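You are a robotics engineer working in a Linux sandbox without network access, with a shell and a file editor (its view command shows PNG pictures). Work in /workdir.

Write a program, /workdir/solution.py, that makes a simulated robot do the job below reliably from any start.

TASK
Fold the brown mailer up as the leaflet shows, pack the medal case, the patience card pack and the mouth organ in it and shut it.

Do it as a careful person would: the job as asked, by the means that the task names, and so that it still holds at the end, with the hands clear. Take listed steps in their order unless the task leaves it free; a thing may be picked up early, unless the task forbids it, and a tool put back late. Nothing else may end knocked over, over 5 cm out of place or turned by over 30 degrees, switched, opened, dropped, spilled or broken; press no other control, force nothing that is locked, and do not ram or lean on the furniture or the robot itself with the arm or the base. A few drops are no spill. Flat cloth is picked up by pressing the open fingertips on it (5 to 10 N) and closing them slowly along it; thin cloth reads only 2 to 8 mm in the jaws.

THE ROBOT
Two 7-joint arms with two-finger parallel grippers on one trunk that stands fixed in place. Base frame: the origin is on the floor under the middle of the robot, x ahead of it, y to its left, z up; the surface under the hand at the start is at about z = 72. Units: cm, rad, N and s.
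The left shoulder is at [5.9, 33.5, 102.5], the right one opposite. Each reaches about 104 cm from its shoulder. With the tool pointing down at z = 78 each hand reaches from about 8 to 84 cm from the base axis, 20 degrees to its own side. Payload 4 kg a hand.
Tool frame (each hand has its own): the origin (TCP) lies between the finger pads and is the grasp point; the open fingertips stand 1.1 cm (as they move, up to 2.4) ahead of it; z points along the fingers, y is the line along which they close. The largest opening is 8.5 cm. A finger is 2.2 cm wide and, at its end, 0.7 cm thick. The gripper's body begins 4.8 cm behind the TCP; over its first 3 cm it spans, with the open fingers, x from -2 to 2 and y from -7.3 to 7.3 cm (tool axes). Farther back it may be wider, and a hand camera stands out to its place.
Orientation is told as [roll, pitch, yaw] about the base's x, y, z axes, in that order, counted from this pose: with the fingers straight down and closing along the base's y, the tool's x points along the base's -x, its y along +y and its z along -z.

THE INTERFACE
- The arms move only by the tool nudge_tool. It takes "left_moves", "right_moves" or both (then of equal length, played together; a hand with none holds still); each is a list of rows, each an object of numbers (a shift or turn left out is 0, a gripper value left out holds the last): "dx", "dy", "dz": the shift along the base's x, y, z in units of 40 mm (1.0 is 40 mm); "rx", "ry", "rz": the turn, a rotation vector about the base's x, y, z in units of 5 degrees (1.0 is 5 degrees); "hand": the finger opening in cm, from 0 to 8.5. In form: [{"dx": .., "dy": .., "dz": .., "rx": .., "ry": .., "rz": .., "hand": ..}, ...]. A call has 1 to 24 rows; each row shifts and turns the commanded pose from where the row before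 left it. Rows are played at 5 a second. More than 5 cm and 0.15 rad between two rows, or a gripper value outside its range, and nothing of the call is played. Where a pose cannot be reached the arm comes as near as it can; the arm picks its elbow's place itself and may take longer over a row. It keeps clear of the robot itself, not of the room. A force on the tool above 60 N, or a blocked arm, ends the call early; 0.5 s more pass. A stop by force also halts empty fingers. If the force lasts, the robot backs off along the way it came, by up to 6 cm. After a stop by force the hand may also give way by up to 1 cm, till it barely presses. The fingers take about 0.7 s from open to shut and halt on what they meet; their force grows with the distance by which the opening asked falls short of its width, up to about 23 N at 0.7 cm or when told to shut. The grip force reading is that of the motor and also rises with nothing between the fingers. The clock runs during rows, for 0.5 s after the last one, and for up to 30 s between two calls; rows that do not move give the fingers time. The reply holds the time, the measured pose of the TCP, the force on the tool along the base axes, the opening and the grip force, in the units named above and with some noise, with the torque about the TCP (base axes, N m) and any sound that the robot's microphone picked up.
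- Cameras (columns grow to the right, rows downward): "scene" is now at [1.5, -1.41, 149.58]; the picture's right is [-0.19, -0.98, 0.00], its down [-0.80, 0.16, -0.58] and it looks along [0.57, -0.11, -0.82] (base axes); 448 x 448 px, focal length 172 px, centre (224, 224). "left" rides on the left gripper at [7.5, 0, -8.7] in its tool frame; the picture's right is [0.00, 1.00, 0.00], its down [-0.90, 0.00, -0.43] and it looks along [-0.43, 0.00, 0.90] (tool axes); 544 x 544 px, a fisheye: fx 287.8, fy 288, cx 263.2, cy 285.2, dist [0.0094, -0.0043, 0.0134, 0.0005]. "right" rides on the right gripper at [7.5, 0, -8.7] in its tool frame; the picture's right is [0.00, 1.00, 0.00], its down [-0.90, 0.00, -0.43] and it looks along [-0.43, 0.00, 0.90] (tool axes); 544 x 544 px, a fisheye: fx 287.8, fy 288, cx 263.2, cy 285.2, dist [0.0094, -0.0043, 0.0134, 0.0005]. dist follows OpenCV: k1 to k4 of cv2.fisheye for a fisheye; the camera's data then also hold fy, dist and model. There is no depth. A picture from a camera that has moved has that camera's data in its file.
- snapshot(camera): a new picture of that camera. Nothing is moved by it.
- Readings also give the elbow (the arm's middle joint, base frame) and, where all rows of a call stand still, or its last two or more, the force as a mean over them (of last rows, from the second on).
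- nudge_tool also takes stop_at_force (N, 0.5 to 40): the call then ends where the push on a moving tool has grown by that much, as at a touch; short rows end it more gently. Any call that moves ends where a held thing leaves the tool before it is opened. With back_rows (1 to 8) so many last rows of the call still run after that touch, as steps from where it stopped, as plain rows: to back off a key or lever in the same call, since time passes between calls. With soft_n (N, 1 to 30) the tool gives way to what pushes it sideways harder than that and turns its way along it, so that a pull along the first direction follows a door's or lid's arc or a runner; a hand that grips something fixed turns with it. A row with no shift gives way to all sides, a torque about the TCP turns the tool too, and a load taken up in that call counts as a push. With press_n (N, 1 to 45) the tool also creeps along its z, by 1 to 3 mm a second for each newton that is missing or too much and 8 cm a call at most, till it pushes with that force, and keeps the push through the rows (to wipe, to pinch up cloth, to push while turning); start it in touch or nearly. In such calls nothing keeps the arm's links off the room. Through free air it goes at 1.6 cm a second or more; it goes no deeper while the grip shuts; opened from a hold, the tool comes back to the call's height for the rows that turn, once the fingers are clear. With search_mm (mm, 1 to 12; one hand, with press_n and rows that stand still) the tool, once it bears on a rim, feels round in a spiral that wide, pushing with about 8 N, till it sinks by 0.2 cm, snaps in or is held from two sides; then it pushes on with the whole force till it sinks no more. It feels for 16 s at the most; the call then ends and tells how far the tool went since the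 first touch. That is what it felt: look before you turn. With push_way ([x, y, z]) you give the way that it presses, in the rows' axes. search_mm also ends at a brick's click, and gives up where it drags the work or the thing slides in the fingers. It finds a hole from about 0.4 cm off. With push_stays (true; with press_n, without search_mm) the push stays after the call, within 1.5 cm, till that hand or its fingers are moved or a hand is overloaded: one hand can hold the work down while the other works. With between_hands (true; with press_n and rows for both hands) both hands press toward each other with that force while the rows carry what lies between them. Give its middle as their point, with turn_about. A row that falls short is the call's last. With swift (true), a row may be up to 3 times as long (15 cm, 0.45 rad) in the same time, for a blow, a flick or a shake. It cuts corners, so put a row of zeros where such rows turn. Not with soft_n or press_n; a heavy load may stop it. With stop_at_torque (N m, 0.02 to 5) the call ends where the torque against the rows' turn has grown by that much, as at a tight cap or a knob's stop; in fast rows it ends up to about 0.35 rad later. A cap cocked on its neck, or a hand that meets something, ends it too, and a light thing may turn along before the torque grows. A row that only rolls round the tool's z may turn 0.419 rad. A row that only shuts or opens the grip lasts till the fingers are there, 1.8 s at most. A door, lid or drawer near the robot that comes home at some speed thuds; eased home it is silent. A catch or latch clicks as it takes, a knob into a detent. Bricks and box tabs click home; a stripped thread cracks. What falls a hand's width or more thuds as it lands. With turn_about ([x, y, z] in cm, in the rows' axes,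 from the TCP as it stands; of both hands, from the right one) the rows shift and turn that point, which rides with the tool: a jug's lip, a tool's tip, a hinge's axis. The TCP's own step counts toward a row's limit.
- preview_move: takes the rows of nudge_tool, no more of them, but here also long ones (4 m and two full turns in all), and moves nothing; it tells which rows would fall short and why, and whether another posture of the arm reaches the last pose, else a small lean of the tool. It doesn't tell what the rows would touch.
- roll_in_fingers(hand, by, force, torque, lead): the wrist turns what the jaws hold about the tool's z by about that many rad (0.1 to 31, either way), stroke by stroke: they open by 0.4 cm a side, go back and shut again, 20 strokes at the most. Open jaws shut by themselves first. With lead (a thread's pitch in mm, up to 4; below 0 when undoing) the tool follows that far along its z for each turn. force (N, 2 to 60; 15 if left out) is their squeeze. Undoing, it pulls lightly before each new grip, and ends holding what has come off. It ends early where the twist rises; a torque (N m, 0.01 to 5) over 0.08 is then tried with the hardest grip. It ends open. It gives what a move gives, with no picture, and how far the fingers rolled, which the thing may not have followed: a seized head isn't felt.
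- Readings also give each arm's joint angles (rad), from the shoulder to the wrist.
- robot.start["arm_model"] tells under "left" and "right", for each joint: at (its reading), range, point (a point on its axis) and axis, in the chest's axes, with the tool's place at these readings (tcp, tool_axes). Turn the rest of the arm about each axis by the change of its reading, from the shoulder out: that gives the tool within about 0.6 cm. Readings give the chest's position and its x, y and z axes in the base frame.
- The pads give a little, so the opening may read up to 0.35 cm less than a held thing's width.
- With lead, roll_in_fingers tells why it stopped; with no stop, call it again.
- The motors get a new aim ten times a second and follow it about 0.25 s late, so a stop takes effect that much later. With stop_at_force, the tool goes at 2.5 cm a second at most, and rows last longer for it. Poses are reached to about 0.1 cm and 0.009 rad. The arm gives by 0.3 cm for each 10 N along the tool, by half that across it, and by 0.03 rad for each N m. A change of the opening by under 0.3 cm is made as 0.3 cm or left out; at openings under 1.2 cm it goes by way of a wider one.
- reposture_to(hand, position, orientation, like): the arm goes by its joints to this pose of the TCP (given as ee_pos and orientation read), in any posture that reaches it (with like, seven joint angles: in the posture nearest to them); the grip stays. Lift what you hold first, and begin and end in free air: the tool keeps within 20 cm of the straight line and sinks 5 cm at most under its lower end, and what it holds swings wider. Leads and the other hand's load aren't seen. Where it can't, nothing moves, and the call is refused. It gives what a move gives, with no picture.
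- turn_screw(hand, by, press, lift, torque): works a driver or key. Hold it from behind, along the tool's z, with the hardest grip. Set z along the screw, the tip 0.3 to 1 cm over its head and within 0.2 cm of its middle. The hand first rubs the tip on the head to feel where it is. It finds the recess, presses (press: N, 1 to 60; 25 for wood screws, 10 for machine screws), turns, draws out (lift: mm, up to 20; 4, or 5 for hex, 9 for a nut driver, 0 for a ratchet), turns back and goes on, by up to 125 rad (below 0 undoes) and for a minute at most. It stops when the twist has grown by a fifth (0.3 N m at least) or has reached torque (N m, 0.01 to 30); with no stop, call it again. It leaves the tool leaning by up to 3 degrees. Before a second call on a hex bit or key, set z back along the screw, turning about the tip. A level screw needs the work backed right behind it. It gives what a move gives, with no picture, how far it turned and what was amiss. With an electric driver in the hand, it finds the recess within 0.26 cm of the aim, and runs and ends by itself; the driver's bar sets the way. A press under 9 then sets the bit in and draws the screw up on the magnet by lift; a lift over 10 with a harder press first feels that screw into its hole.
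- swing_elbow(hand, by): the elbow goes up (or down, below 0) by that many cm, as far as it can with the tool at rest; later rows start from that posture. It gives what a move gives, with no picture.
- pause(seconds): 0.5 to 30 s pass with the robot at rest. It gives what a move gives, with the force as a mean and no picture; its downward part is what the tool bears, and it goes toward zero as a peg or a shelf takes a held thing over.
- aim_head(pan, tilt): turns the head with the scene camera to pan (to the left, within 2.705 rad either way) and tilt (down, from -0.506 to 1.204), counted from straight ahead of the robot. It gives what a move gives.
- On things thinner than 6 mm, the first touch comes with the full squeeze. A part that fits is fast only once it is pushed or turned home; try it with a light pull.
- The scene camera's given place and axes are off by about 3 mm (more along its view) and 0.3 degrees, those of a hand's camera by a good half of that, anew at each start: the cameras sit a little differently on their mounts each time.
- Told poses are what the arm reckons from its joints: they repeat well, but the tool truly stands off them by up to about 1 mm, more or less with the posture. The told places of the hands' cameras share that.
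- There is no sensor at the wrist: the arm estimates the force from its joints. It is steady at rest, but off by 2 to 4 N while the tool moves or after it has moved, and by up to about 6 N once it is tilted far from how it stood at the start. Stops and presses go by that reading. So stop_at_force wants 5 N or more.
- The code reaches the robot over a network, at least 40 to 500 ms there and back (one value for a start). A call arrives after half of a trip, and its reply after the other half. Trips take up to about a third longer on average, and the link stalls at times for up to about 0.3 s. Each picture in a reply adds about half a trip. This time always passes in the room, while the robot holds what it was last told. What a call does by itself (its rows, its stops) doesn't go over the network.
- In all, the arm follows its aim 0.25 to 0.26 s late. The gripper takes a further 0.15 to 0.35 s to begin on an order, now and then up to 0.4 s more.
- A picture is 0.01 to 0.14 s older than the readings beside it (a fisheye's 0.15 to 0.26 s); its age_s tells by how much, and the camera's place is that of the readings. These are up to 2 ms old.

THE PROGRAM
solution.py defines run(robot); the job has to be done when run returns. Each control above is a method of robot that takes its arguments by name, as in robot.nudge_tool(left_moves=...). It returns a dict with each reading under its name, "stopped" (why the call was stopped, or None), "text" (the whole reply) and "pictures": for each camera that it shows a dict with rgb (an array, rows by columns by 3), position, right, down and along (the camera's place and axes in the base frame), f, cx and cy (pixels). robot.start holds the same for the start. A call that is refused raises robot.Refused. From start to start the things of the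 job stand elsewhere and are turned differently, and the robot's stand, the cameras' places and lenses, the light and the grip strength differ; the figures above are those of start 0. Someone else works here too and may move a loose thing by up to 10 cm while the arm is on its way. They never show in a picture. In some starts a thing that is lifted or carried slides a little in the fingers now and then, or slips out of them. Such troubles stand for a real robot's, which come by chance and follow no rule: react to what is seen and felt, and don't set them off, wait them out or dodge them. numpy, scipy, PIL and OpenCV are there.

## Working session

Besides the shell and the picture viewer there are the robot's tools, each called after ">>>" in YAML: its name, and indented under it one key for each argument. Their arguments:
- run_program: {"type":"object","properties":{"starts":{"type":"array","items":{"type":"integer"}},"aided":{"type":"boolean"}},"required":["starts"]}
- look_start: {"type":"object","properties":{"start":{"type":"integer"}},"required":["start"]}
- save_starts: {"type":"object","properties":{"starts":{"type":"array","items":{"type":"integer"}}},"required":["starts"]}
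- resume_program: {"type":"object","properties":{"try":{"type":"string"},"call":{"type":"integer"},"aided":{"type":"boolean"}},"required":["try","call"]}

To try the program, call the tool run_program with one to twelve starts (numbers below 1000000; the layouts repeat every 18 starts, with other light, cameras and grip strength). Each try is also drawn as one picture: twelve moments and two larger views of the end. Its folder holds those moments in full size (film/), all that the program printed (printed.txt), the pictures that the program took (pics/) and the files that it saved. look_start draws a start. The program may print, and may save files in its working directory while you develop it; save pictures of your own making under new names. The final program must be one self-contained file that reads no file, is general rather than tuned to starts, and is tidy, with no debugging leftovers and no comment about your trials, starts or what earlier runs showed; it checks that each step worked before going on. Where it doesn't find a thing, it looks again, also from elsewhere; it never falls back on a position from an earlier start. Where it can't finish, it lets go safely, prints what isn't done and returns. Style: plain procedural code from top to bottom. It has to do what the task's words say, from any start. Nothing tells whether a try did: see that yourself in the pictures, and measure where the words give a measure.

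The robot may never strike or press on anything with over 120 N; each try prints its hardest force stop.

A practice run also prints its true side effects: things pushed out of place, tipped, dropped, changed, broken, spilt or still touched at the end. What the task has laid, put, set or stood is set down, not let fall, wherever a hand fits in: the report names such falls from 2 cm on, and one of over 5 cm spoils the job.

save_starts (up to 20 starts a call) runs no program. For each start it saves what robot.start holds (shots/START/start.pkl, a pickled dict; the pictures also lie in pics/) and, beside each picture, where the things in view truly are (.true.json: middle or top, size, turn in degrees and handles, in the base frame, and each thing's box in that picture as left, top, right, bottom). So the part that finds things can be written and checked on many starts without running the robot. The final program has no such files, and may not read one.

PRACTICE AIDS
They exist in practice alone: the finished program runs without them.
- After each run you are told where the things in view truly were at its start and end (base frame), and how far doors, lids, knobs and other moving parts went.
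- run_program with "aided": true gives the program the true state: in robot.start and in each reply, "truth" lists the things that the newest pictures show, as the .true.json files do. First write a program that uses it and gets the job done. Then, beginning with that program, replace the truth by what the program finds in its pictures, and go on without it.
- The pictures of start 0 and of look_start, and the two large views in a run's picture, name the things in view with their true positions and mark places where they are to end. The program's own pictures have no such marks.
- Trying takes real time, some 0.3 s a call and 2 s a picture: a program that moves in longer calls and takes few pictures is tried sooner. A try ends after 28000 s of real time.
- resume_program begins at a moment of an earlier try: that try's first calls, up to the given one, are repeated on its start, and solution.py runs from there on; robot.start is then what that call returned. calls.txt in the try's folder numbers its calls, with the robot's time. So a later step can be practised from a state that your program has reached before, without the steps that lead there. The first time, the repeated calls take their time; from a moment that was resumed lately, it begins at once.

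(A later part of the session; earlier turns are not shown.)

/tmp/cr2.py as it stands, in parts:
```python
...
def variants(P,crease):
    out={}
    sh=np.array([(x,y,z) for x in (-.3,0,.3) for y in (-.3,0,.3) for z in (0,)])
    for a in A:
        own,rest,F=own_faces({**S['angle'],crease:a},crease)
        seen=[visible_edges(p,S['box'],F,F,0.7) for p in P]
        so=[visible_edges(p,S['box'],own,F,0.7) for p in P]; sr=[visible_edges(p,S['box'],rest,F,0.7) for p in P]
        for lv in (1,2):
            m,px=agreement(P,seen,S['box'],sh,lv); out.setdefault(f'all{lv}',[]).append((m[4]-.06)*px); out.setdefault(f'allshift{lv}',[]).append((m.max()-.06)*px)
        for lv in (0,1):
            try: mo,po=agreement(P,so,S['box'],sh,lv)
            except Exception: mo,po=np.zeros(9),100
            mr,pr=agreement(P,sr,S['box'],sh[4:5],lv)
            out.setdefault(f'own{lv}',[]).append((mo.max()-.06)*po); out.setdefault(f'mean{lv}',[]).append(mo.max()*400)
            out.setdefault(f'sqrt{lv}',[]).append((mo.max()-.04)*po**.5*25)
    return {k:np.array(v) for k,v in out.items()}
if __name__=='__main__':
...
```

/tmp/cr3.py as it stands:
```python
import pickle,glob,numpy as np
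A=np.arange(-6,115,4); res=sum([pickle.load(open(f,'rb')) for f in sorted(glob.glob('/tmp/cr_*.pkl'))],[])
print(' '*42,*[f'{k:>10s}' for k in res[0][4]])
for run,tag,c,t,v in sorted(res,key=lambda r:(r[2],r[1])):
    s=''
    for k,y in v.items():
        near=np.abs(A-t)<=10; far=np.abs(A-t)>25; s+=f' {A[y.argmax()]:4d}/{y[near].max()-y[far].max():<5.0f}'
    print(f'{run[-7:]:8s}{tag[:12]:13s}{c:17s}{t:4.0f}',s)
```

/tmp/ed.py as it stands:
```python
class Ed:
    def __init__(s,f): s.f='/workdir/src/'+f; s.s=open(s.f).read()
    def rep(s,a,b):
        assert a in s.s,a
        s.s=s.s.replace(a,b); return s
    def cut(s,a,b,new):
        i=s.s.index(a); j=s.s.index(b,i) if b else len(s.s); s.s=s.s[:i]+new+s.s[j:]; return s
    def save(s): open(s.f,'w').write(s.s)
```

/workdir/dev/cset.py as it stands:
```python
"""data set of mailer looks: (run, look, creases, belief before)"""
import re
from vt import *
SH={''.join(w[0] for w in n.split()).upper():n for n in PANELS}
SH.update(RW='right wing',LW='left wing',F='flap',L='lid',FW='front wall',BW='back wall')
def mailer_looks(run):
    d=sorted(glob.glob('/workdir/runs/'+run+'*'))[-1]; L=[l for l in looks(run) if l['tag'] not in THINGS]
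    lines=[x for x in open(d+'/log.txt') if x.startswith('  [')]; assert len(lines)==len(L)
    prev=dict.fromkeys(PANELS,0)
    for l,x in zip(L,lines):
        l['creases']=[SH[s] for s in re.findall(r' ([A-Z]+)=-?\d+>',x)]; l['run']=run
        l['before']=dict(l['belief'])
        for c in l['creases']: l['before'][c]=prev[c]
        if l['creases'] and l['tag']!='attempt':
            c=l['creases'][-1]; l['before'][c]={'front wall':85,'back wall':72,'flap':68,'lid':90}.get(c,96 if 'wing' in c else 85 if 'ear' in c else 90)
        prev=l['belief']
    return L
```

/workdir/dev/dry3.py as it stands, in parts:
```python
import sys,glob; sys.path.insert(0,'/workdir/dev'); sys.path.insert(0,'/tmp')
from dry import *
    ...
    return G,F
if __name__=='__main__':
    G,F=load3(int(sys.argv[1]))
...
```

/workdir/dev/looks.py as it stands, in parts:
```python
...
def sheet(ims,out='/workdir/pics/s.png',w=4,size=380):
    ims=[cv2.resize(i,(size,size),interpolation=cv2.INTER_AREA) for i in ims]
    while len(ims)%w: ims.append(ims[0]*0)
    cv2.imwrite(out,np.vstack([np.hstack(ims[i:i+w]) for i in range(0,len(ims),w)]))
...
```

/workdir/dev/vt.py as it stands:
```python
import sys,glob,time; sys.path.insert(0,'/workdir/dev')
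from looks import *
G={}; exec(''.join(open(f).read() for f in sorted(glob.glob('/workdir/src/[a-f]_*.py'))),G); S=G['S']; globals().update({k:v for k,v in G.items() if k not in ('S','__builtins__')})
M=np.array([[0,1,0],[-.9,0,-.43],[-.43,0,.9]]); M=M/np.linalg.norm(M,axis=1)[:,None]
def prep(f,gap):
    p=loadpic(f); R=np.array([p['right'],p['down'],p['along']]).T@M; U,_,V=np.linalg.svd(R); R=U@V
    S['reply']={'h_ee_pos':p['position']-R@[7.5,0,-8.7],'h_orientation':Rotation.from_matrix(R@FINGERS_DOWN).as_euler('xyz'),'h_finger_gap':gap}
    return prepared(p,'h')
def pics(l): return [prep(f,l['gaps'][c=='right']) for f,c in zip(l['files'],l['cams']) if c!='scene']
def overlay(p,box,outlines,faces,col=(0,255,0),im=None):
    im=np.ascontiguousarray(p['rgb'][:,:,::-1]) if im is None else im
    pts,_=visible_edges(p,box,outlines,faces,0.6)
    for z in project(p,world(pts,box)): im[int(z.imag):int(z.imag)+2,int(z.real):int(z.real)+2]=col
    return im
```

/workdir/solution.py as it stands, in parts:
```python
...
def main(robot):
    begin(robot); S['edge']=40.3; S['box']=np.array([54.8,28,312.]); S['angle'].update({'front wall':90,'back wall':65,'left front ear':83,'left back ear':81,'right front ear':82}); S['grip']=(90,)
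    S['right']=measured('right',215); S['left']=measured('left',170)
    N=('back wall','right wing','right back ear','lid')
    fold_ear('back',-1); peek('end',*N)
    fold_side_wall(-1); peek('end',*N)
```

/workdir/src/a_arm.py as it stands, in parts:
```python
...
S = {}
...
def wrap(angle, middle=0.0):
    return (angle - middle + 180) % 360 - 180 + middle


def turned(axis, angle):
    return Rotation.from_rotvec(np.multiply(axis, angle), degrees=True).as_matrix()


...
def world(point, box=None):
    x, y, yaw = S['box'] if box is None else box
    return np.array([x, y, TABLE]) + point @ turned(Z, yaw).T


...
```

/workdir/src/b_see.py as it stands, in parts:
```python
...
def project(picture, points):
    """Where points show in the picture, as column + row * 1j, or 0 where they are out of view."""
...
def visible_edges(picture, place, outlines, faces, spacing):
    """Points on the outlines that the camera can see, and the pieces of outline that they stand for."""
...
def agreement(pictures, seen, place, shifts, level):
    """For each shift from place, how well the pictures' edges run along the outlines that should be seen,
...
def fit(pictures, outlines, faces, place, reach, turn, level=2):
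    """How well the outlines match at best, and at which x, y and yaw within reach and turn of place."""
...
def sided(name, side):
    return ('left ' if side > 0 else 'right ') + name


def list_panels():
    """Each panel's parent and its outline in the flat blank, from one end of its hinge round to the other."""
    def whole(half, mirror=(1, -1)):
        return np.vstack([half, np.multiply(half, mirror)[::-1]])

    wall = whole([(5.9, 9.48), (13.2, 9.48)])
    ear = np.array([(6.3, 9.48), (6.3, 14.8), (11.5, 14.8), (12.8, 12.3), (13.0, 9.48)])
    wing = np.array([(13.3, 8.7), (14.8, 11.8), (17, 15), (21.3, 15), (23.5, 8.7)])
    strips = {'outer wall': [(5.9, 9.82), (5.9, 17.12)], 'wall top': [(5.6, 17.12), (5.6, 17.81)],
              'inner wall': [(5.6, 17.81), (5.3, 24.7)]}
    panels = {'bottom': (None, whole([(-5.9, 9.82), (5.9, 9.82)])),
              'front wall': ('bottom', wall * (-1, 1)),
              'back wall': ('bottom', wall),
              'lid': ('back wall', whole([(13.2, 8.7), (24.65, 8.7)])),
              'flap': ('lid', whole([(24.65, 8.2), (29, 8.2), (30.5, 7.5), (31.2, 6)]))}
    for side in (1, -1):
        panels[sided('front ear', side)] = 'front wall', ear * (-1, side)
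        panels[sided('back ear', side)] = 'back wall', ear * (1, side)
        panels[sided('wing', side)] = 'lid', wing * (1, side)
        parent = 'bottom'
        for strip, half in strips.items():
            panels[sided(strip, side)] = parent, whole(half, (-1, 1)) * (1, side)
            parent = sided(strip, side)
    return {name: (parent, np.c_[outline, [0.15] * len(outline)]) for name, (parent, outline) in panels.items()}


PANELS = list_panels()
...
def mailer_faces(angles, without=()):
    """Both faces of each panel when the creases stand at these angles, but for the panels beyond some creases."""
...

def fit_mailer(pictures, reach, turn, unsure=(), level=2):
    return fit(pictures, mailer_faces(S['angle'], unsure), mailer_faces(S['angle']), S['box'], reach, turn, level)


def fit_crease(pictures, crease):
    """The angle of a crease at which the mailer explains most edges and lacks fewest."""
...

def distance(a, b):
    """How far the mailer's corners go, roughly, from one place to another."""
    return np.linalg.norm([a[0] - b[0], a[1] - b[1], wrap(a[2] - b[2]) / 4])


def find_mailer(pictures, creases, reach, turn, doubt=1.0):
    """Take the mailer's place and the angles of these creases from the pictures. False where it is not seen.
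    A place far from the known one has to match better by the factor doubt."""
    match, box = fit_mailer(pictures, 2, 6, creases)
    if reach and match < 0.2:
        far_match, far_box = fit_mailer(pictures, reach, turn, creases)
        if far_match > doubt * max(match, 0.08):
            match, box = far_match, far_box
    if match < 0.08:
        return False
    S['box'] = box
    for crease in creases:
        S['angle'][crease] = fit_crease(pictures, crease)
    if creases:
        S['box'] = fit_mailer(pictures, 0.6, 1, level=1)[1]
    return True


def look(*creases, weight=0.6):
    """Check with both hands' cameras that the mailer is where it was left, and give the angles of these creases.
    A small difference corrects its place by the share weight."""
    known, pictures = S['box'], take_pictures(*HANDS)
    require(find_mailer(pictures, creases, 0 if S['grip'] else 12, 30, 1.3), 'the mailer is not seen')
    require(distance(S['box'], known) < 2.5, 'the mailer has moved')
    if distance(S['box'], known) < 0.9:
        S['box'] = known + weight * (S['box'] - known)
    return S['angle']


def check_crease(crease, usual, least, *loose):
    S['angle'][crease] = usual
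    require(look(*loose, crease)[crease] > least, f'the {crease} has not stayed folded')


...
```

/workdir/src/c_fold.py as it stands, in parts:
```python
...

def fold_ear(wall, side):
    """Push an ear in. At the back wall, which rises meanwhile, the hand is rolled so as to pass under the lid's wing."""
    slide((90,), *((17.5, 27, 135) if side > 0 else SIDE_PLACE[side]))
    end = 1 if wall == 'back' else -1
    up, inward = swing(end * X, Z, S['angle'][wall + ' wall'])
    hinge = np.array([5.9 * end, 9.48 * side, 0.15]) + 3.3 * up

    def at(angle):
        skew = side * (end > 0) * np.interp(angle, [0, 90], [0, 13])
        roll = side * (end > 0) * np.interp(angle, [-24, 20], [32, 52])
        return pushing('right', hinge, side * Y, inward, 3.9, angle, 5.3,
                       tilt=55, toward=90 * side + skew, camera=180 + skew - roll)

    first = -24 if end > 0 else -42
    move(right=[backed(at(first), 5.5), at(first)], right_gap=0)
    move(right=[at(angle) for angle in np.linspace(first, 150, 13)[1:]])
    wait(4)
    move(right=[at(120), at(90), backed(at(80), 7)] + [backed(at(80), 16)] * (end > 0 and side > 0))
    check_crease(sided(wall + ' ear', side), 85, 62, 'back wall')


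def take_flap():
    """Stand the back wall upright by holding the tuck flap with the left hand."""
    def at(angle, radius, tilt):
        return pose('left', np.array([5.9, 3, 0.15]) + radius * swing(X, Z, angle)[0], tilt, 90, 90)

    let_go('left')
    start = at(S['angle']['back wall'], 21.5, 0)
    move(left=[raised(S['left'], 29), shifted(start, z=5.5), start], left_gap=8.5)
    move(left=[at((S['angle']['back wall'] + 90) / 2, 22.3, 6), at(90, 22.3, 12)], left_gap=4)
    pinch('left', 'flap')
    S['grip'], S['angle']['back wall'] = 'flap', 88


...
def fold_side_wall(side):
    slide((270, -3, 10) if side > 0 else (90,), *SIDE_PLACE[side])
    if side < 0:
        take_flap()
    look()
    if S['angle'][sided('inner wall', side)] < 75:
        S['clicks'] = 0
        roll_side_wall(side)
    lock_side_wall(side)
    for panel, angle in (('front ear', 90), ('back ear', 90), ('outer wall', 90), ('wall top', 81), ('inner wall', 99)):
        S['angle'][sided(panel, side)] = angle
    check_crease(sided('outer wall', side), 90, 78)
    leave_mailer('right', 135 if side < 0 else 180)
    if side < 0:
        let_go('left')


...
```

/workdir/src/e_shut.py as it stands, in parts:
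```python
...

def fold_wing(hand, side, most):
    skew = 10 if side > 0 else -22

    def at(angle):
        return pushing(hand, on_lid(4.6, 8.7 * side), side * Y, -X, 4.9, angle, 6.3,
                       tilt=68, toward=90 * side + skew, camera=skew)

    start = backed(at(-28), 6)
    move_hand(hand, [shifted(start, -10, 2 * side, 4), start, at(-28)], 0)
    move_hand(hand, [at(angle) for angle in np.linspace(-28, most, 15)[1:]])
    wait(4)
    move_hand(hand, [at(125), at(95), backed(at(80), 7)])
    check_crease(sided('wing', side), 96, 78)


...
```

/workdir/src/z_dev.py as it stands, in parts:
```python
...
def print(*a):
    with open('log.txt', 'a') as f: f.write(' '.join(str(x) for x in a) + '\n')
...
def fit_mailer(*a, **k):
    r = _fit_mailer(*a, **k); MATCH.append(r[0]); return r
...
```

View /workdir/pics/s.png

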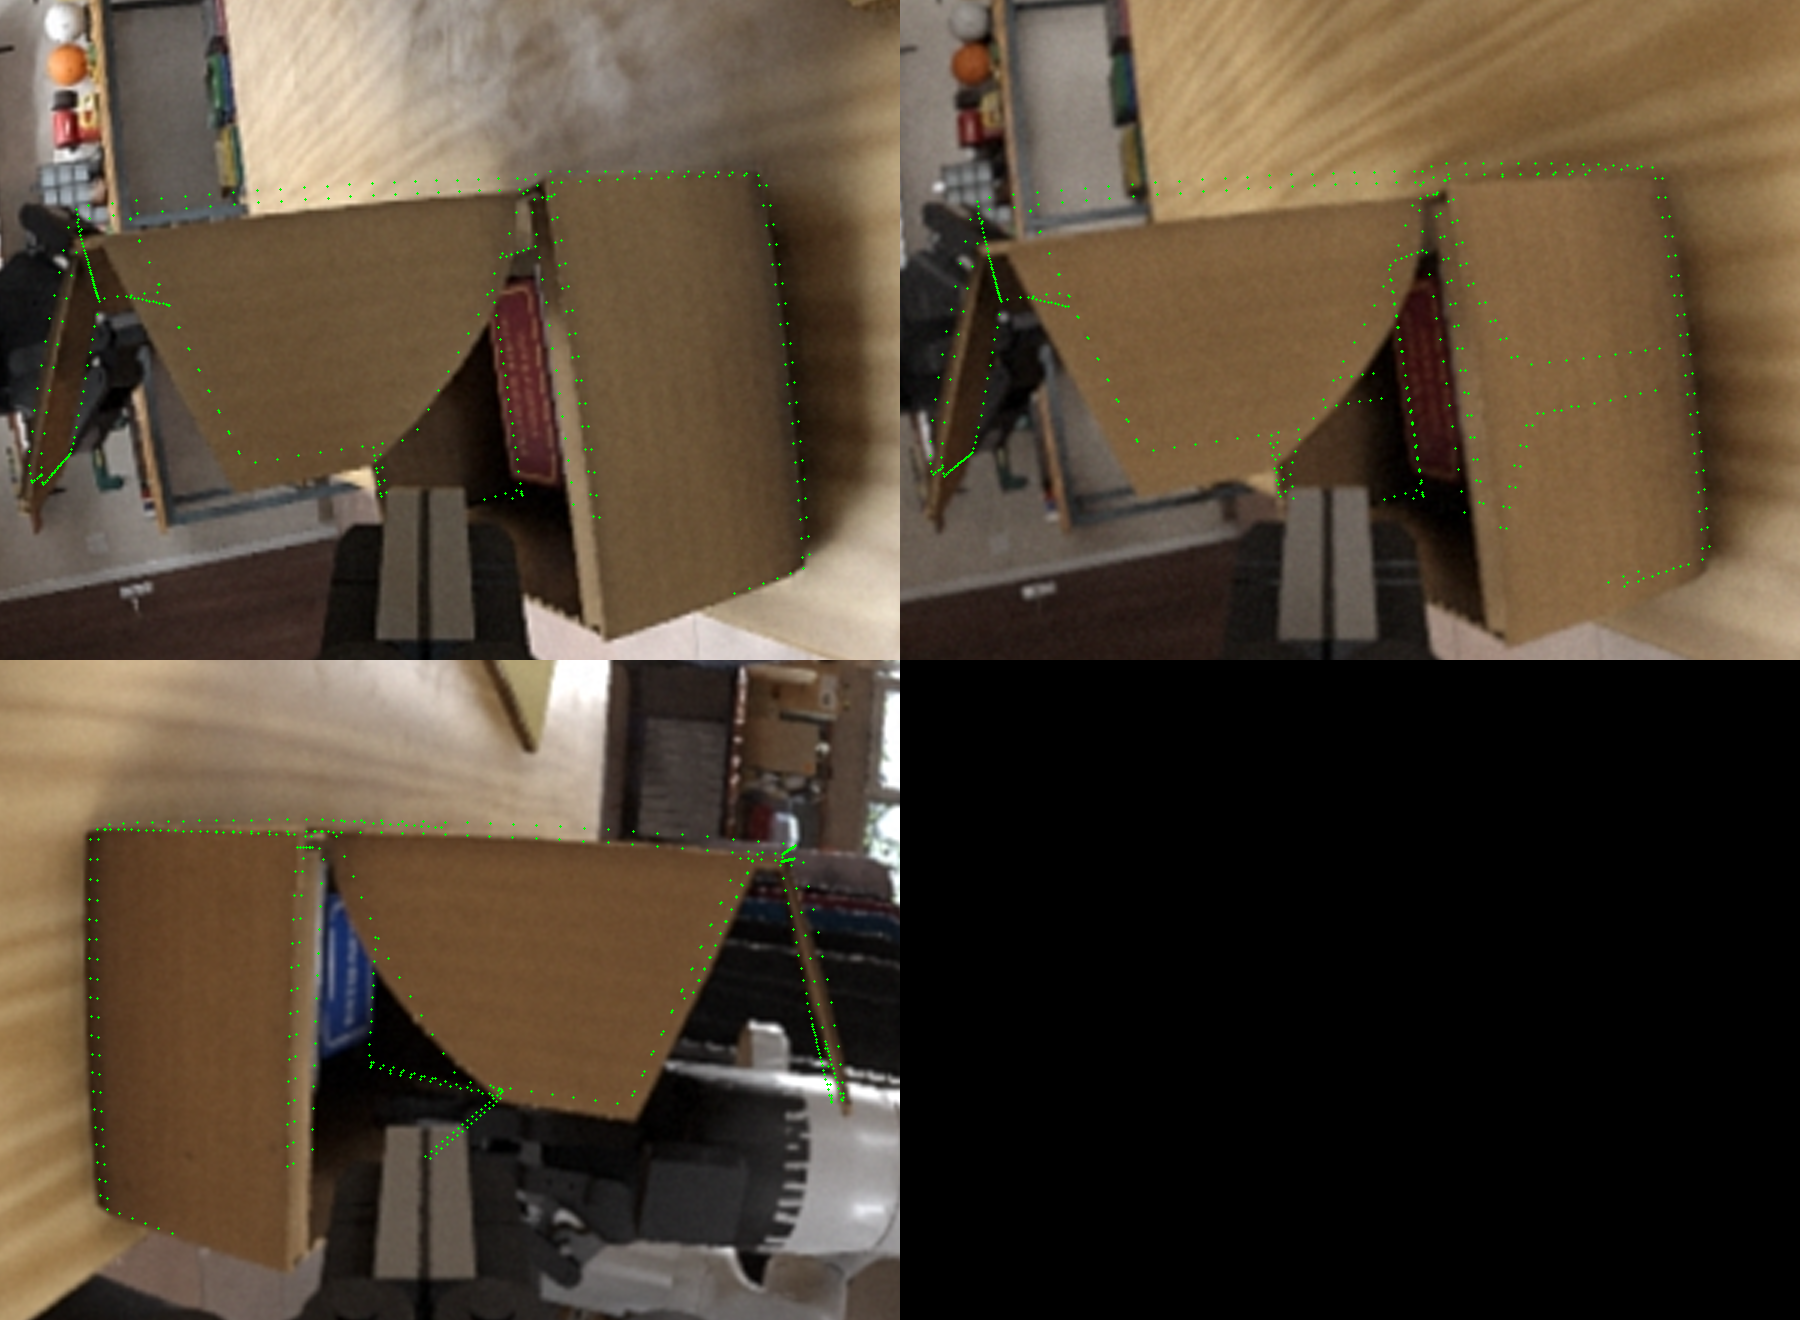

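```bash
cd /workdir; cat > /tmp/rect.py <<'E'
import sys; sys.path.insert(0,'/workdir/dev')
from cset import *
def rectify(p,l,name,x0,x1,y0,y1,K=45):
    ang={n:l['angle'].get(n,0) for n in PANELS}; i=list(PANELS).index(name); F=mailer_faces(ang); mid=(F[2*i]+F[2*i+1])/2; flat=PANELS[name][1]
    Aff=np.linalg.lstsq(np.c_[flat[:,:2],np.ones(len(flat))],mid,rcond=None)[0]
    xs,ys=np.meshgrid(np.arange(x0,x1,1/K),np.arange(y0,y1,1/K)); P=np.stack([xs,ys,xs*0+1],-1)@Aff
    at=project(p,world(P,np.array(l['box']))); im=cv2.remap(np.ascontiguousarray(p['rgb'][:,:,::-1]),at.real.astype(np.float32),at.imag.astype(np.float32),cv2.INTER_CUBIC)
    im=cv2.convertScaleAbs(im,alpha=1.4)
    for x in range(int(np.ceil(x0)),int(x1)+1):
        for y in range(int(np.ceil(y0)),int(y1)+1): cv2.circle(im,(int((x-x0)*K),int((y-y0)*K)),1,(255,255,0),-1)
        cv2.putText(im,str(x),(int((x-x0)*K)-8,12),0,0.4,(0,255,255))
    for y in range(int(np.ceil(y0)),int(y1)+1): cv2.putText(im,str(y),(0,int((y-y0)*K)+4),0,0.4,(0,255,255))
    cv2.polylines(im,[((flat[:,:2]-[x0,y0])*K).astype(np.int32)],True,(0,255,0),1); return im
if __name__=='__main__':
    L=mailer_looks('045_start3'); L7=mailer_looks('045_start7')
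    g=lambda L,c,t,n=0:[l for l in L if l['creases'][-1:]==[c] and l['tag']==t][n]
    l=g(L,'left wing','fold_wing'); a=rectify(pics(l)[0],l,'left wing',12,26,7.5,16.5)
    l=g(L7,'right wing','fold_wing'); b=rectify(pics(l)[1],l,'right wing',12,26,-16.5,-7.5)
    l=g(L,'left back ear','fold_ear'); c=rectify(pics(l)[1],l,'left back ear',3,17,7.5,16.5)
    l=g(L,'left front ear','fold_ear'); d=rectify(pics(l)[1],l,'left front ear',-17,-3,7.5,16.5)
    cv2.imwrite('pics/s.png',np.vstack([np.hstack([a,b]),np.hstack([c,d])]))
E
python3 /tmp/rect.py
```

```text
(no output)
```

View /workdir/pics/s.png

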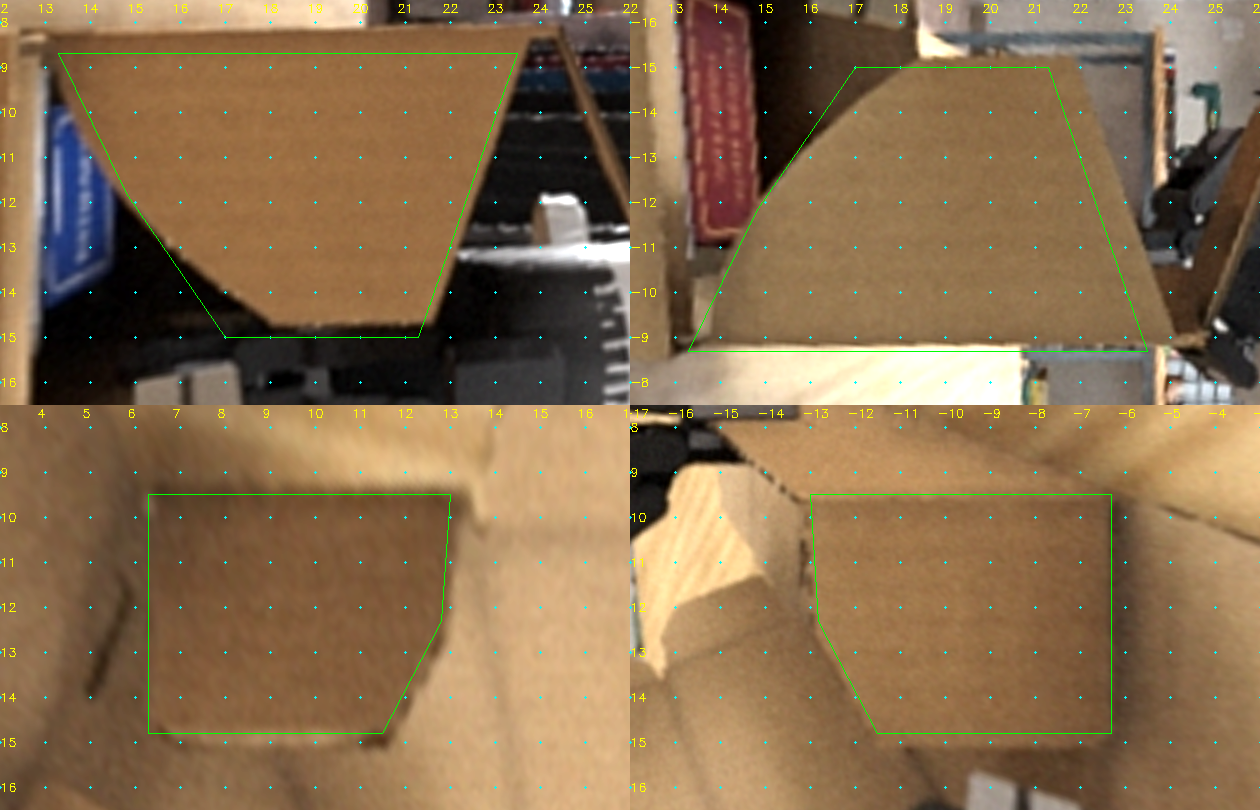

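```bash
cd /workdir; python3 - <<'E'
import sys; sys.path.insert(0,'/tmp')
from ed import Ed
e=Ed('b_see.py')
e.rep("[(6.3, 9.48), (6.3, 14.8), (11.5, 14.8), (12.8, 12.3), (13.0, 9.48)]","[(6.3, 9.48), (6.3, 14.95), (11.6, 14.95), (12.9, 12.3), (13.0, 9.48)]")
e.rep("[(13.3, 8.7), (14.8, 11.8), (17, 15), (21.3, 15), (23.5, 8.7)]","[(13.45, 8.7), (14.5, 11.3), (16.1, 13.4), (18.2, 15), (21.65, 15), (23.9, 8.7)]")
e.save()
e=Ed('c_fold.py')
e.rep("S['grip'], S['angle']['back wall'] = 'flap', 88","S['grip'], S['angle']['back wall'] = 'flap', 89")
e.save()
E
cat > /tmp/rect2.py <<'E'
from rect import *
L=mailer_looks('045_start3'); L7=mailer_looks('045_start7')
g=lambda L,c,t,n=0:[l for l in L if l['creases'][-1:]==[c] and l['tag']==t][n]
l=g(L7,'flap','fold_flap'); P=pics(l); a=rectify(P[1],l,'flap',23,33,-10,10,30)
l=[l for l in L7 if l['tag']=='tuck_lid'][0]; b=rectify(pics(l)[1],l,'flap',23,33,-10,10,30)
l=g(L,'back wall','fold_back_wall'); P=pics(l); c=rectify(P[1],l,'flap',23,33,-10,10,30)
l=[l for l in L7 if l['tag']=='take_lid'][0]; d=rectify(pics(l)[1],l,'flap',23,33,-10,10,30)
l=g(L7,'flap','fold_flap'); P=pics(l); S['angle']=dict(l['before']); S['angle']['back wall']=90;  f=mailer_faces(S['angle']); ims=[cv2.resize(overlay(p,np.array(l['box']),f,f),(600,600)) for p in P]
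cv2.imwrite('/workdir/pics/s.png',np.vstack([np.hstack([a,b,c,d]),np.hstack(ims)]))
E
cd /tmp; python3 rect2.py
```

```text
(no output)
```

View /workdir/pics/s.png

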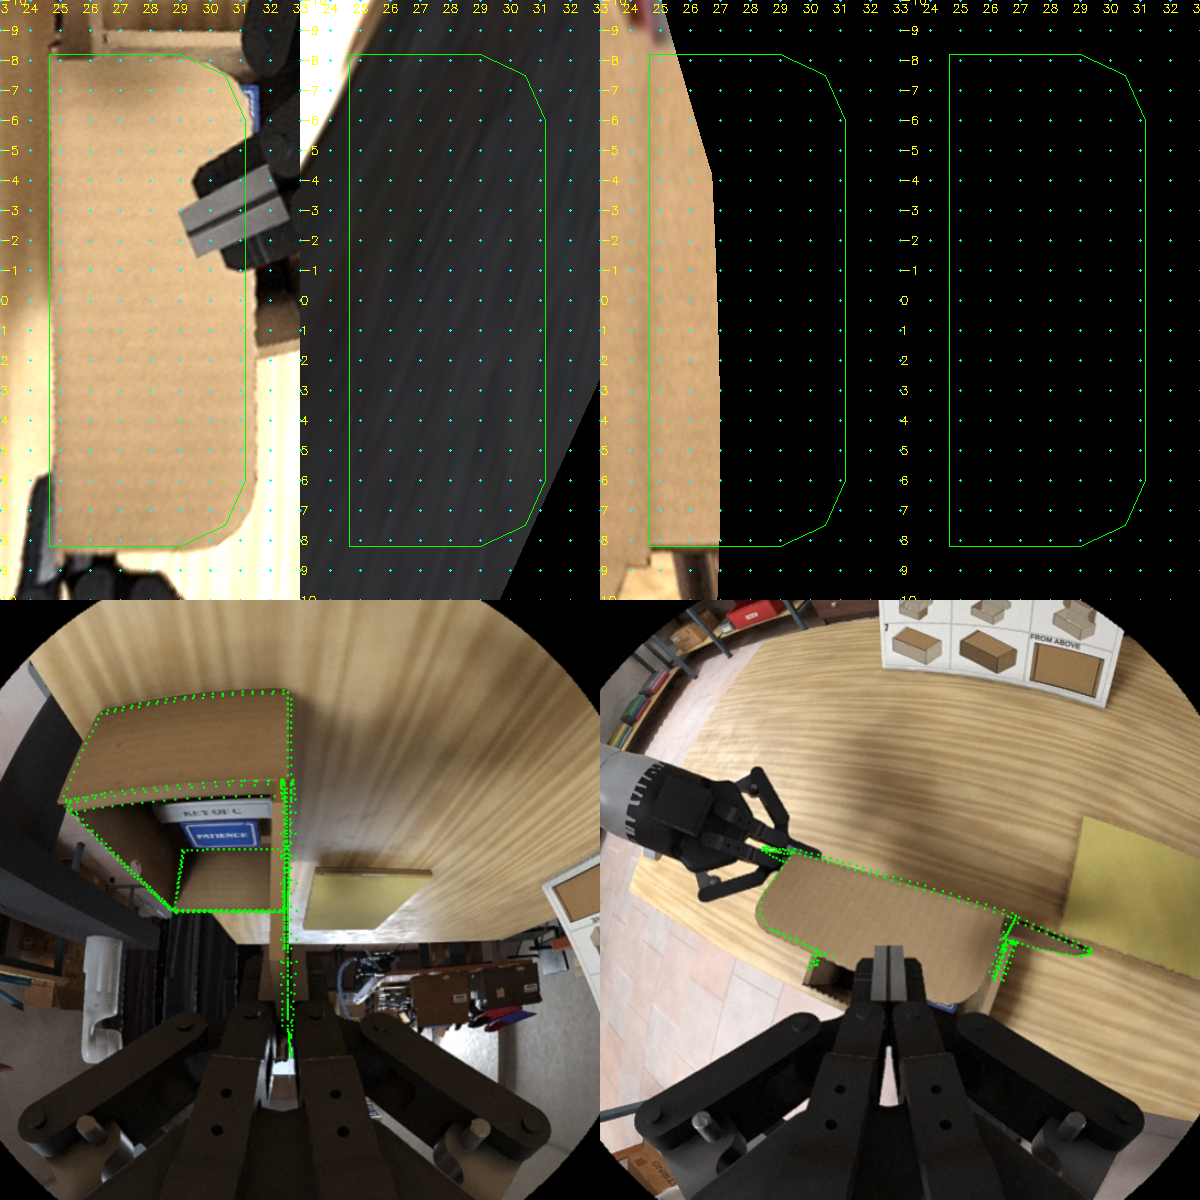

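```bash
cd /workdir; python3 - <<'E'
import sys; sys.path.insert(0,'/tmp')
from ed import Ed
e=Ed('b_see.py')
e.rep("[(24.65, 8.2), (29, 8.2), (30.5, 7.5), (31.2, 6)]","[(24.65, 8.2), (29.2, 8.2), (30.7, 7.5), (31.35, 6)]")
e.save()
e=Ed('c_fold.py')
e.rep("S['grip'], S['angle']['back wall'] = 'flap', 89","S['grip'], S['angle']['back wall'] = 'flap', 89.5")
e.save()
E
sed -i "s/        prev=l\['belief'\]/        prev=l['belief']\n        if l['before']['back wall']==88: l['before']['back wall']=89.5/" dev/cset.py
python3 - <<'E'
s=open('/tmp/cr2.py').read()
s=s.replace("    return {k:np.array(v) for k,v in out.items()}","    out={k:np.array(v) for k,v in out.items()}; out['both']=out['all1']+out['own1']; out['both2']=out['all2']+out['all1']\n    return {k:out[k] for k in ('all1','all2','own0','own1','both','both2')}")
open('/tmp/cr2.py','w').write(s)
E
(python3 /tmp/cr2.py 045_start7 & python3 /tmp/cr2.py 045_start3 045_start12; wait); python3 /tmp/cr3.py
```

```text
                                                 all1       all2       own0       own1       both      both2
_start3 fold_back_wa back wall          73    74/351     74/223     74/520     74/392     74/742     74/574  
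start12 fold_back_wa back wall          72    74/330     74/200     74/535     74/416     74/746     74/530  
_start7 fold_back_wa back wall          73    74/405     74/270     74/443     74/357     74/762     74/675  
_start3 fold_flap    flap               69    70/7       78/3       86/8       82/8       70/13      70/9    
_start7 fold_flap    flap               69    70/34      70/24      66/27      66/4       70/65      70/59   
_start7 attempt      front wall         86    86/38     110/15      86/49     106/17      86/56     110/53   
_start3 fold_back_wa front wall         84    82/62      82/60      82/194     86/128     82/185     82/123  
start12 fold_back_wa front wall         86    86/119     86/81      86/153     86/114     86/233     86/200  
_start7 fold_back_wa front wall         86    86/68      86/40      86/152     86/74      86/143     86/108  
_start3 fold_front_w front wall         84    82/59      82/53      86/48      86/31      82/87      82/112  
start12 fold_front_w front wall         86    86/106     86/94      86/99      86/79      86/191     86/200  
_start7 fold_front_w front wall         86    54/-52     54/-37     54/-42     54/-47     54/-98     54/-89  
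_start3 fold_ear     left back ear      82    82/115     82/89      78/115     78/105     82/211     82/204  
start12 fold_ear     left back ear      82    82/148     82/126     82/148     82/140     82/288     82/274  
_start7 fold_ear     left back ear      81    78/67      78/58      82/87      82/68      78/130     78/124  
_start7 attempt      left front ear     85    82/38      82/25      86/53      86/41      82/77      82/62   
_start3 fold_ear     left front ear     86    86/131     86/83      86/95      86/67      86/201     86/216  
start12 fold_ear     left front ear     83    82/119     82/85      82/113     82/102     82/220     82/204  
_start7 fold_ear     left front ear     85    86/21      86/20      82/82      82/56      86/65      86/41   
_start7 fold_ear     left front ear     85    86/74      86/36      86/99      86/71      86/145     86/110  
_start3 fold_side_wa left outer wall    90    74/29      86/27      86/61      86/57      86/91      86/56   
_start7 fold_side_wa left outer wall    90    90/93      90/53      90/37      90/35      90/131     90/146  
_start3 attempt      left wing          92    74/8       78/7       74/-7      70/-7      74/6       78/15   
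_start7 attempt      left wing          92    70/-8      70/-5      74/-3      74/-5      74/-13     70/-13  
_start3 fold_wing    left wing          92    86/41      86/25      90/14      90/10      86/44      86/67   
_start3 fold_wing    left wing          95    94/18      94/11      86/35      86/25      94/67      94/29   
_start7 fold_wing    left wing          92    86/47      86/25      90/53      90/39      90/81      86/73   
_start7 fold_wing    left wing          94    94/23      94/15      86/54      86/29      86/62      94/38   
_start3 tuck_lid     lid                91    94/84      94/76      82/134     82/101     90/192     94/160  
_start7 tuck_lid     lid                91    90/180     90/142     74/109     78/103     90/288     90/327  
_start3 fold_ear     right back ear     85    82/30      82/24      82/28      78/27      82/60      82/54   
start12 fold_ear     right back ear     86    86/66      86/53      86/81      86/72      86/138     86/119  
_start7 fold_ear     right back ear     85    82/68      82/44      86/74      86/59      86/124     82/112  
_start3 fold_ear     right front ear    86    82/47      82/29      86/60      86/48      82/99      82/75   
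start12 fold_ear     right front ear    86    86/54      86/38      90/97      90/71      86/122     86/93   
_start7 fold_ear     right front ear    85    82/60      82/37      82/79      86/54      82/127     82/96   
_start3 fold_side_wa right outer wall   90    94/81      94/67      98/148     94/140     94/225     94/152  
_start7 fold_side_wa right outer wall   90    90/91      94/55      94/110     94/101     90/180     90/146  
_start3 attempt      right wing         99    78/3       90/2       74/-15     74/-8      74/-5      78/5    
_start3 attempt      right wing         99    90/4       82/2       78/-6      74/-5      78/-1      90/6    
_start3 attempt      right wing         99   102/4      102/4       78/-7      74/-4      78/-1     102/8    
_start7 attempt      right wing         97    78/7       82/7       74/0       74/-1      78/8       78/14   
_start3 fold_wing    right wing         99    66/-30     86/-6      10/-47     10/-29     14/-26     66/-36  
_start3 fold_wing    right wing         99    90/15      90/21      94/55      94/52      94/78      90/41   
_start3 fold_wing    right wing         99    70/-30     14/-5      10/-12     90/5       14/-17     70/-35  
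_start3 fold_wing    right wing         99    18/-54     18/-32     18/-58     18/-35     18/-92     18/-88  
_start7 fold_wing    right wing         97    98/68      98/50      98/69      98/51      98/119     98/118  
_start7 fold_wing    right wing        100    94/55      94/39      98/79      98/50      94/95      94/97   
```

```bash
cd /workdir; cat > /tmp/cr5.py <<'E'
import sys; sys.path.insert(0,'/workdir/dev')
from cset import *
l=[l for l in mailer_looks('045_start7') if l['tag']=='fold_front_wall'][0]
P=pics(l); S['angle']=dict(l['before']); S['box']=np.array(l['guess']); S['box']=fit_mailer(P,2,6,l['creases'])[1]; print(S['box'],l['box'],fit_mailer(P,2,6))
ims=[]
for p in P:
    e=p['edges'][1]; h=np.uint8(np.dstack([(np.angle(e)/2/np.pi%1)*180,np.full(e.shape,255),np.clip(np.abs(e)*400,0,255)])); ims.append(cv2.cvtColor(h,cv2.COLOR_HSV2BGR))
    for a in (54,86):
        f=mailer_faces({**S['angle'],'front wall':a}); ims.append(overlay(p,S['box'],f,f)); m,px=agreement([p],[visible_edges(p,S['box'],f,f,.7)],S['box'],np.zeros((1,3)),1); print(a,m,px,(m-.06)*px)
sheet(ims,w=3,size=544)
E
python3 /tmp/cr5.py
```

```text
[49.15632464 37.28170285 32.5837141 ] [49.1, 37.3, 31.999999999999993] (np.float64(0.11885911176872976), array([49.35632464, 37.48170285, 31.9237141 ]))
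54 [0.07524238] 2847.274908833311 [43.39925124]
86 [0.08379459] 2747.8989960498657 [65.385125]
54 [0.14610301] 2584.7125319641673 [222.5515246]
86 [0.10990362] 2656.904883702893 [132.58917476]
```

View /workdir/pics/s.png

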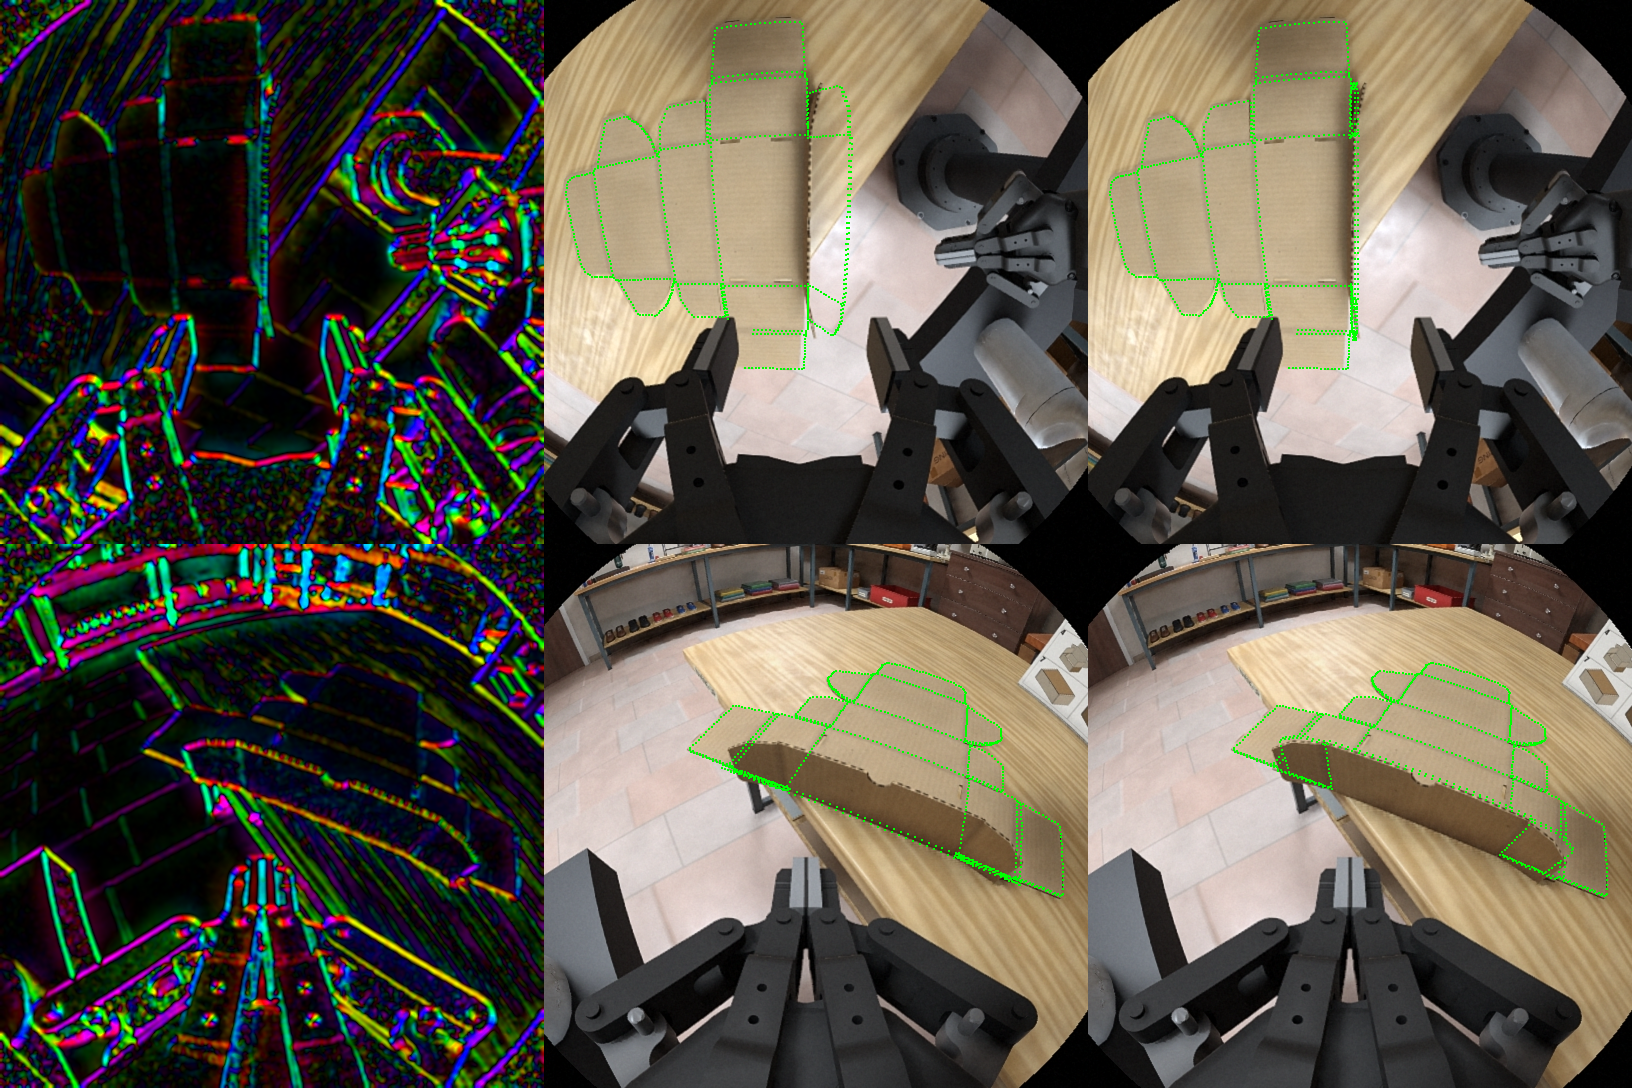

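```bash
cd /workdir; python3 - <<'E'
import sys; sys.path.insert(0,'/tmp')
from ed import Ed
e=Ed('b_see.py')
e.rep("whole([(-5.9, 9.82), (5.9, 9.82)])","whole([(-5.9, 0), (-5.9, 9.82), (5.9, 9.82)])")
e.cut("def fit_mailer(","def distance(",'''def fit_crease(pictures, box, angles, crease):
    """The angle of a crease at which the mailer explains most edges and lacks fewest."""
    def score(angle, level):
        faces = mailer_faces({**angles, crease: angle})
        seen = [visible_edges(picture, box, faces, faces, 0.7) for picture in pictures]
        match, pixels = agreement(pictures, seen, box, np.zeros((1, 3)), level)
        return (match[0] - 0.06) * pixels

    rough = max(range(-6, 115, 4), key=lambda angle: score(angle, 1))
    return max(range(rough - 3, rough + 4), key=lambda angle: score(angle, 0))


def fit_mailer(pictures, creases, reach, turn):
    """How well the mailer matches at best, at which place, and with which angles of these creases.
    Where they are not as expected, it is placed a second time, without the panels beyond them."""
    options = []
    for unsure in ((), creases):
        angles = dict(S['angle'])
        box = fit(pictures, mailer_faces(angles, unsure), mailer_faces(angles), S['box'], reach, turn)[1]
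        for crease in creases:
            angles[crease] = fit_crease(pictures, box, angles, crease)
        options.append((*fit(pictures, mailer_faces(angles), mailer_faces(angles), box, 0.6, 1, 1), angles))
        if all(abs(angles[crease] - S['angle'][crease]) < 12 for crease in creases):
            break
    return max(options, key=lambda option: option[0])


''')
e.cut("    match, box = fit_mailer(pictures, 2, 6, creases)","def look(",'''    best = fit_mailer(pictures, creases, 2, 6)
    if reach and best[0] < 0.2:
        far = fit_mailer(pictures, creases, reach, turn)
        best = far if far[0] > doubt * max(best[0], 0.08) else best
    if best[0] > 0.08:
        _, S['box'], S['angle'] = best
    return best[0] > 0.08


''')
e.save()
e=Ed('c_fold.py'); e.rep("check_crease(sided('outer wall', side), 90, 78)","check_crease(sided('outer wall', side), 90, 68)"); e.save()
e=Ed('e_shut.py'); e.rep("check_crease(sided('wing', side), 96, 78)","check_crease(sided('wing', side), 96, 62)"); e.save()
E
cat > dev/evalm.py <<'E'
"""re-run the mailer vision on recorded looks"""
from cset import *
def ev(run,only=None):
    for k,l in enumerate(mailer_looks(run)):
        if only and not only(l): continue
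        P=pics(l); S['angle']=dict(l['before']); S['box']=np.array(l['guess']); t=np.array(l['box']); t0=time.time()
        far=l['tag'] in('find_blank','shove','attempt'); M=[]
        f=G['fit_mailer']; G['fit_mailer']=lambda *a:(lambda r:(M.append(r[0]),r)[1])(f(*a))
        ok=G['find_mailer'](P,tuple(l['creases']),*((20,60) if far else (0 if min(l['gaps'])>0.15 and min(l['gaps'])<.8 else 12,30,1.3))); G['fit_mailer']=f
        e=turned(Z,-t[2])@np.r_[(S['box']-t)[:2],0]
        yield k,l,np.r_[e[:2],wrap(S['box'][2]-t[2])],M,{c:(round(90 if 'outer' in c and l['tag']!='attempt' else l['angle'].get(c,0)),S['angle'][c]) for c in l['creases']},time.time()-t0
if __name__=='__main__':
    for run in sys.argv[1:]:
        E=[]
        for k,l,e,M,a,dt in ev(run):
            E.append(e); bad=np.hypot(*e[:2])>0.55 or abs(e[2])>1.6 or any(abs(u-v)>8 for u,v in a.values()) or max(M)<0.125
            if bad: print(run,k,l['tag'],np.round(e,1),np.round(M,2),a,round(dt))
        print(run,len(E),'mean',np.round(np.mean(E,0),2),'sd',np.round(np.std(E,0),2))
E
cd dev; (python3 evalm.py 045_start7 > /tmp/a.txt & python3 evalm.py 045_start3 045_start12 048 > /tmp/b.txt; wait); cat /tmp/a.txt /tmp/b.txt
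```

```text
045_start7 1 find_blank [0.3 0.5 0.3] [0.15 0.15] {} 19
045_start7 2 shove [ 0.4  0.4 -0.1] [0.16 0.16] {} 18
045_start7 18 take_front_wall [ 0.5 -0.2  0.2] [0.25] {} 2
045_start7 34 attempt [0.3 0.3 0. ] [0.26] {'right wing': (97, 79)} 4
045_start7 38 attempt [-0.   0.2 -2.5] [0.24] {'left wing': (92, 71)} 2
045_start7 39 fold_wing [0.5 0.3 0.6] [0.24] {'left wing': (94, 91)} 2
045_start7 40 tuck_lid [ 0.3  0.7 -1. ] [0.38] {} 1
045_start7 42 mean [ 0.08  0.17 -0.33] sd [0.24 0.19 0.7 ]
045_start3 0 find_blank [0.5 0.4 0.5] [0.02 0.14] {} 21
045_start3 1 find_blank [0.4 0.4 0.2] [0.16 0.16] {} 20
045_start3 2 shove [ 0.6  0.4 -0.2] [0.16 0.16] {} 19
045_start3 3 shove [ 0.5  0.3 -0.8] [0.17 0.17] {} 20
045_start3 14 fold_side_wall [ 0.4 -0.6  0.3] [0.16 0.16] {} 5
045_start3 15 fold_side_wall [ 0.1 -0.5  0. ] [0.15 0.15] {'left outer wall': (90, 74)} 11
045_start3 22 check_inside [ 0.1  0.4 -0.6] [0.12 0.12] {} 6
045_start3 24 put_in [ 0.1  0.3 -0.6] [0.11 0.11] {} 6
045_start3 25 check_inside [-0.1  0.2  0.1] [0.12 0.12] {} 6
045_start3 27 fold_flap [0.  0.2 0.7] [0.21] {'flap': (69, 79)} 2
045_start3 28 fold_wing [0.3 0.4 0.6] [0.2] {'right wing': (99, 14)} 4
045_start3 29 attempt [-0.   0.3 -1.8] [0.18 0.18] {'right wing': (99, 78)} 26
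045_start3 34 fold_wing [0.  0.4 1.1] [0.19 0.19] {'right wing': (99, 89)} 5
045_start3 35 attempt [ 0.4  0.2 -1. ] [0.21] {'right wing': (99, 108)} 2
045_start3 37 fold_wing [ 0.1  0.4 -0.5] [0.19 0.19] {'right wing': (99, 55)} 6
045_start3 39 attempt [0.8 0.2 0. ] [0.19 0.19] {'left wing': (92, 76)} 6
045_start3 41 tuck_lid [ 0.6  0.3 -0.2] [0.35] {} 0
045_start3 43 mean [ 0.14  0.17 -0.13] sd [0.24 0.25 0.56]
045_start12 11 attempt [-0.1 -0.1 -1. ] [0.24] {'back wall': (71, 71), 'right outer wall': (0, 101), 'right wall top': (57, 0), 'right inner wall': (37, 0)} 4
045_start12 13 fold_side_wall [ 7.   0.1 -0.8] [0.11 0.12] {} 2
045_start12 14 attempt [-0.1 -0.2 -1.5] [0.16 0.17] {'back wall': (61, 15), 'right outer wall': (0, 3), 'right wall top': (52, 93), 'right inner wall': (34, 36)} 16
045_start12 15 take_front_wall [-16.4  -6.8  -1. ] [0.04 0.05] {} 2
045_start12 16 attempt [-0.2 -0.2 -0.7] [0.04 0.28] {'back wall': (61, 61), 'right outer wall': (42, 80), 'right wall top': (52, 3), 'right inner wall': (34, 15)} 13
045_start12 19 mean [-0.49 -0.32 -0.41] sd [4.07 1.53 0.5 ]
048 0 fold_ear [-0.4  0.2  0. ] [0.21] {'back wall': (61, 88), 'right back ear': (85, 85)} 3
048 3 mean [-0.1   0.34 -0.61] sd [0.2  0.1  0.64]
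```

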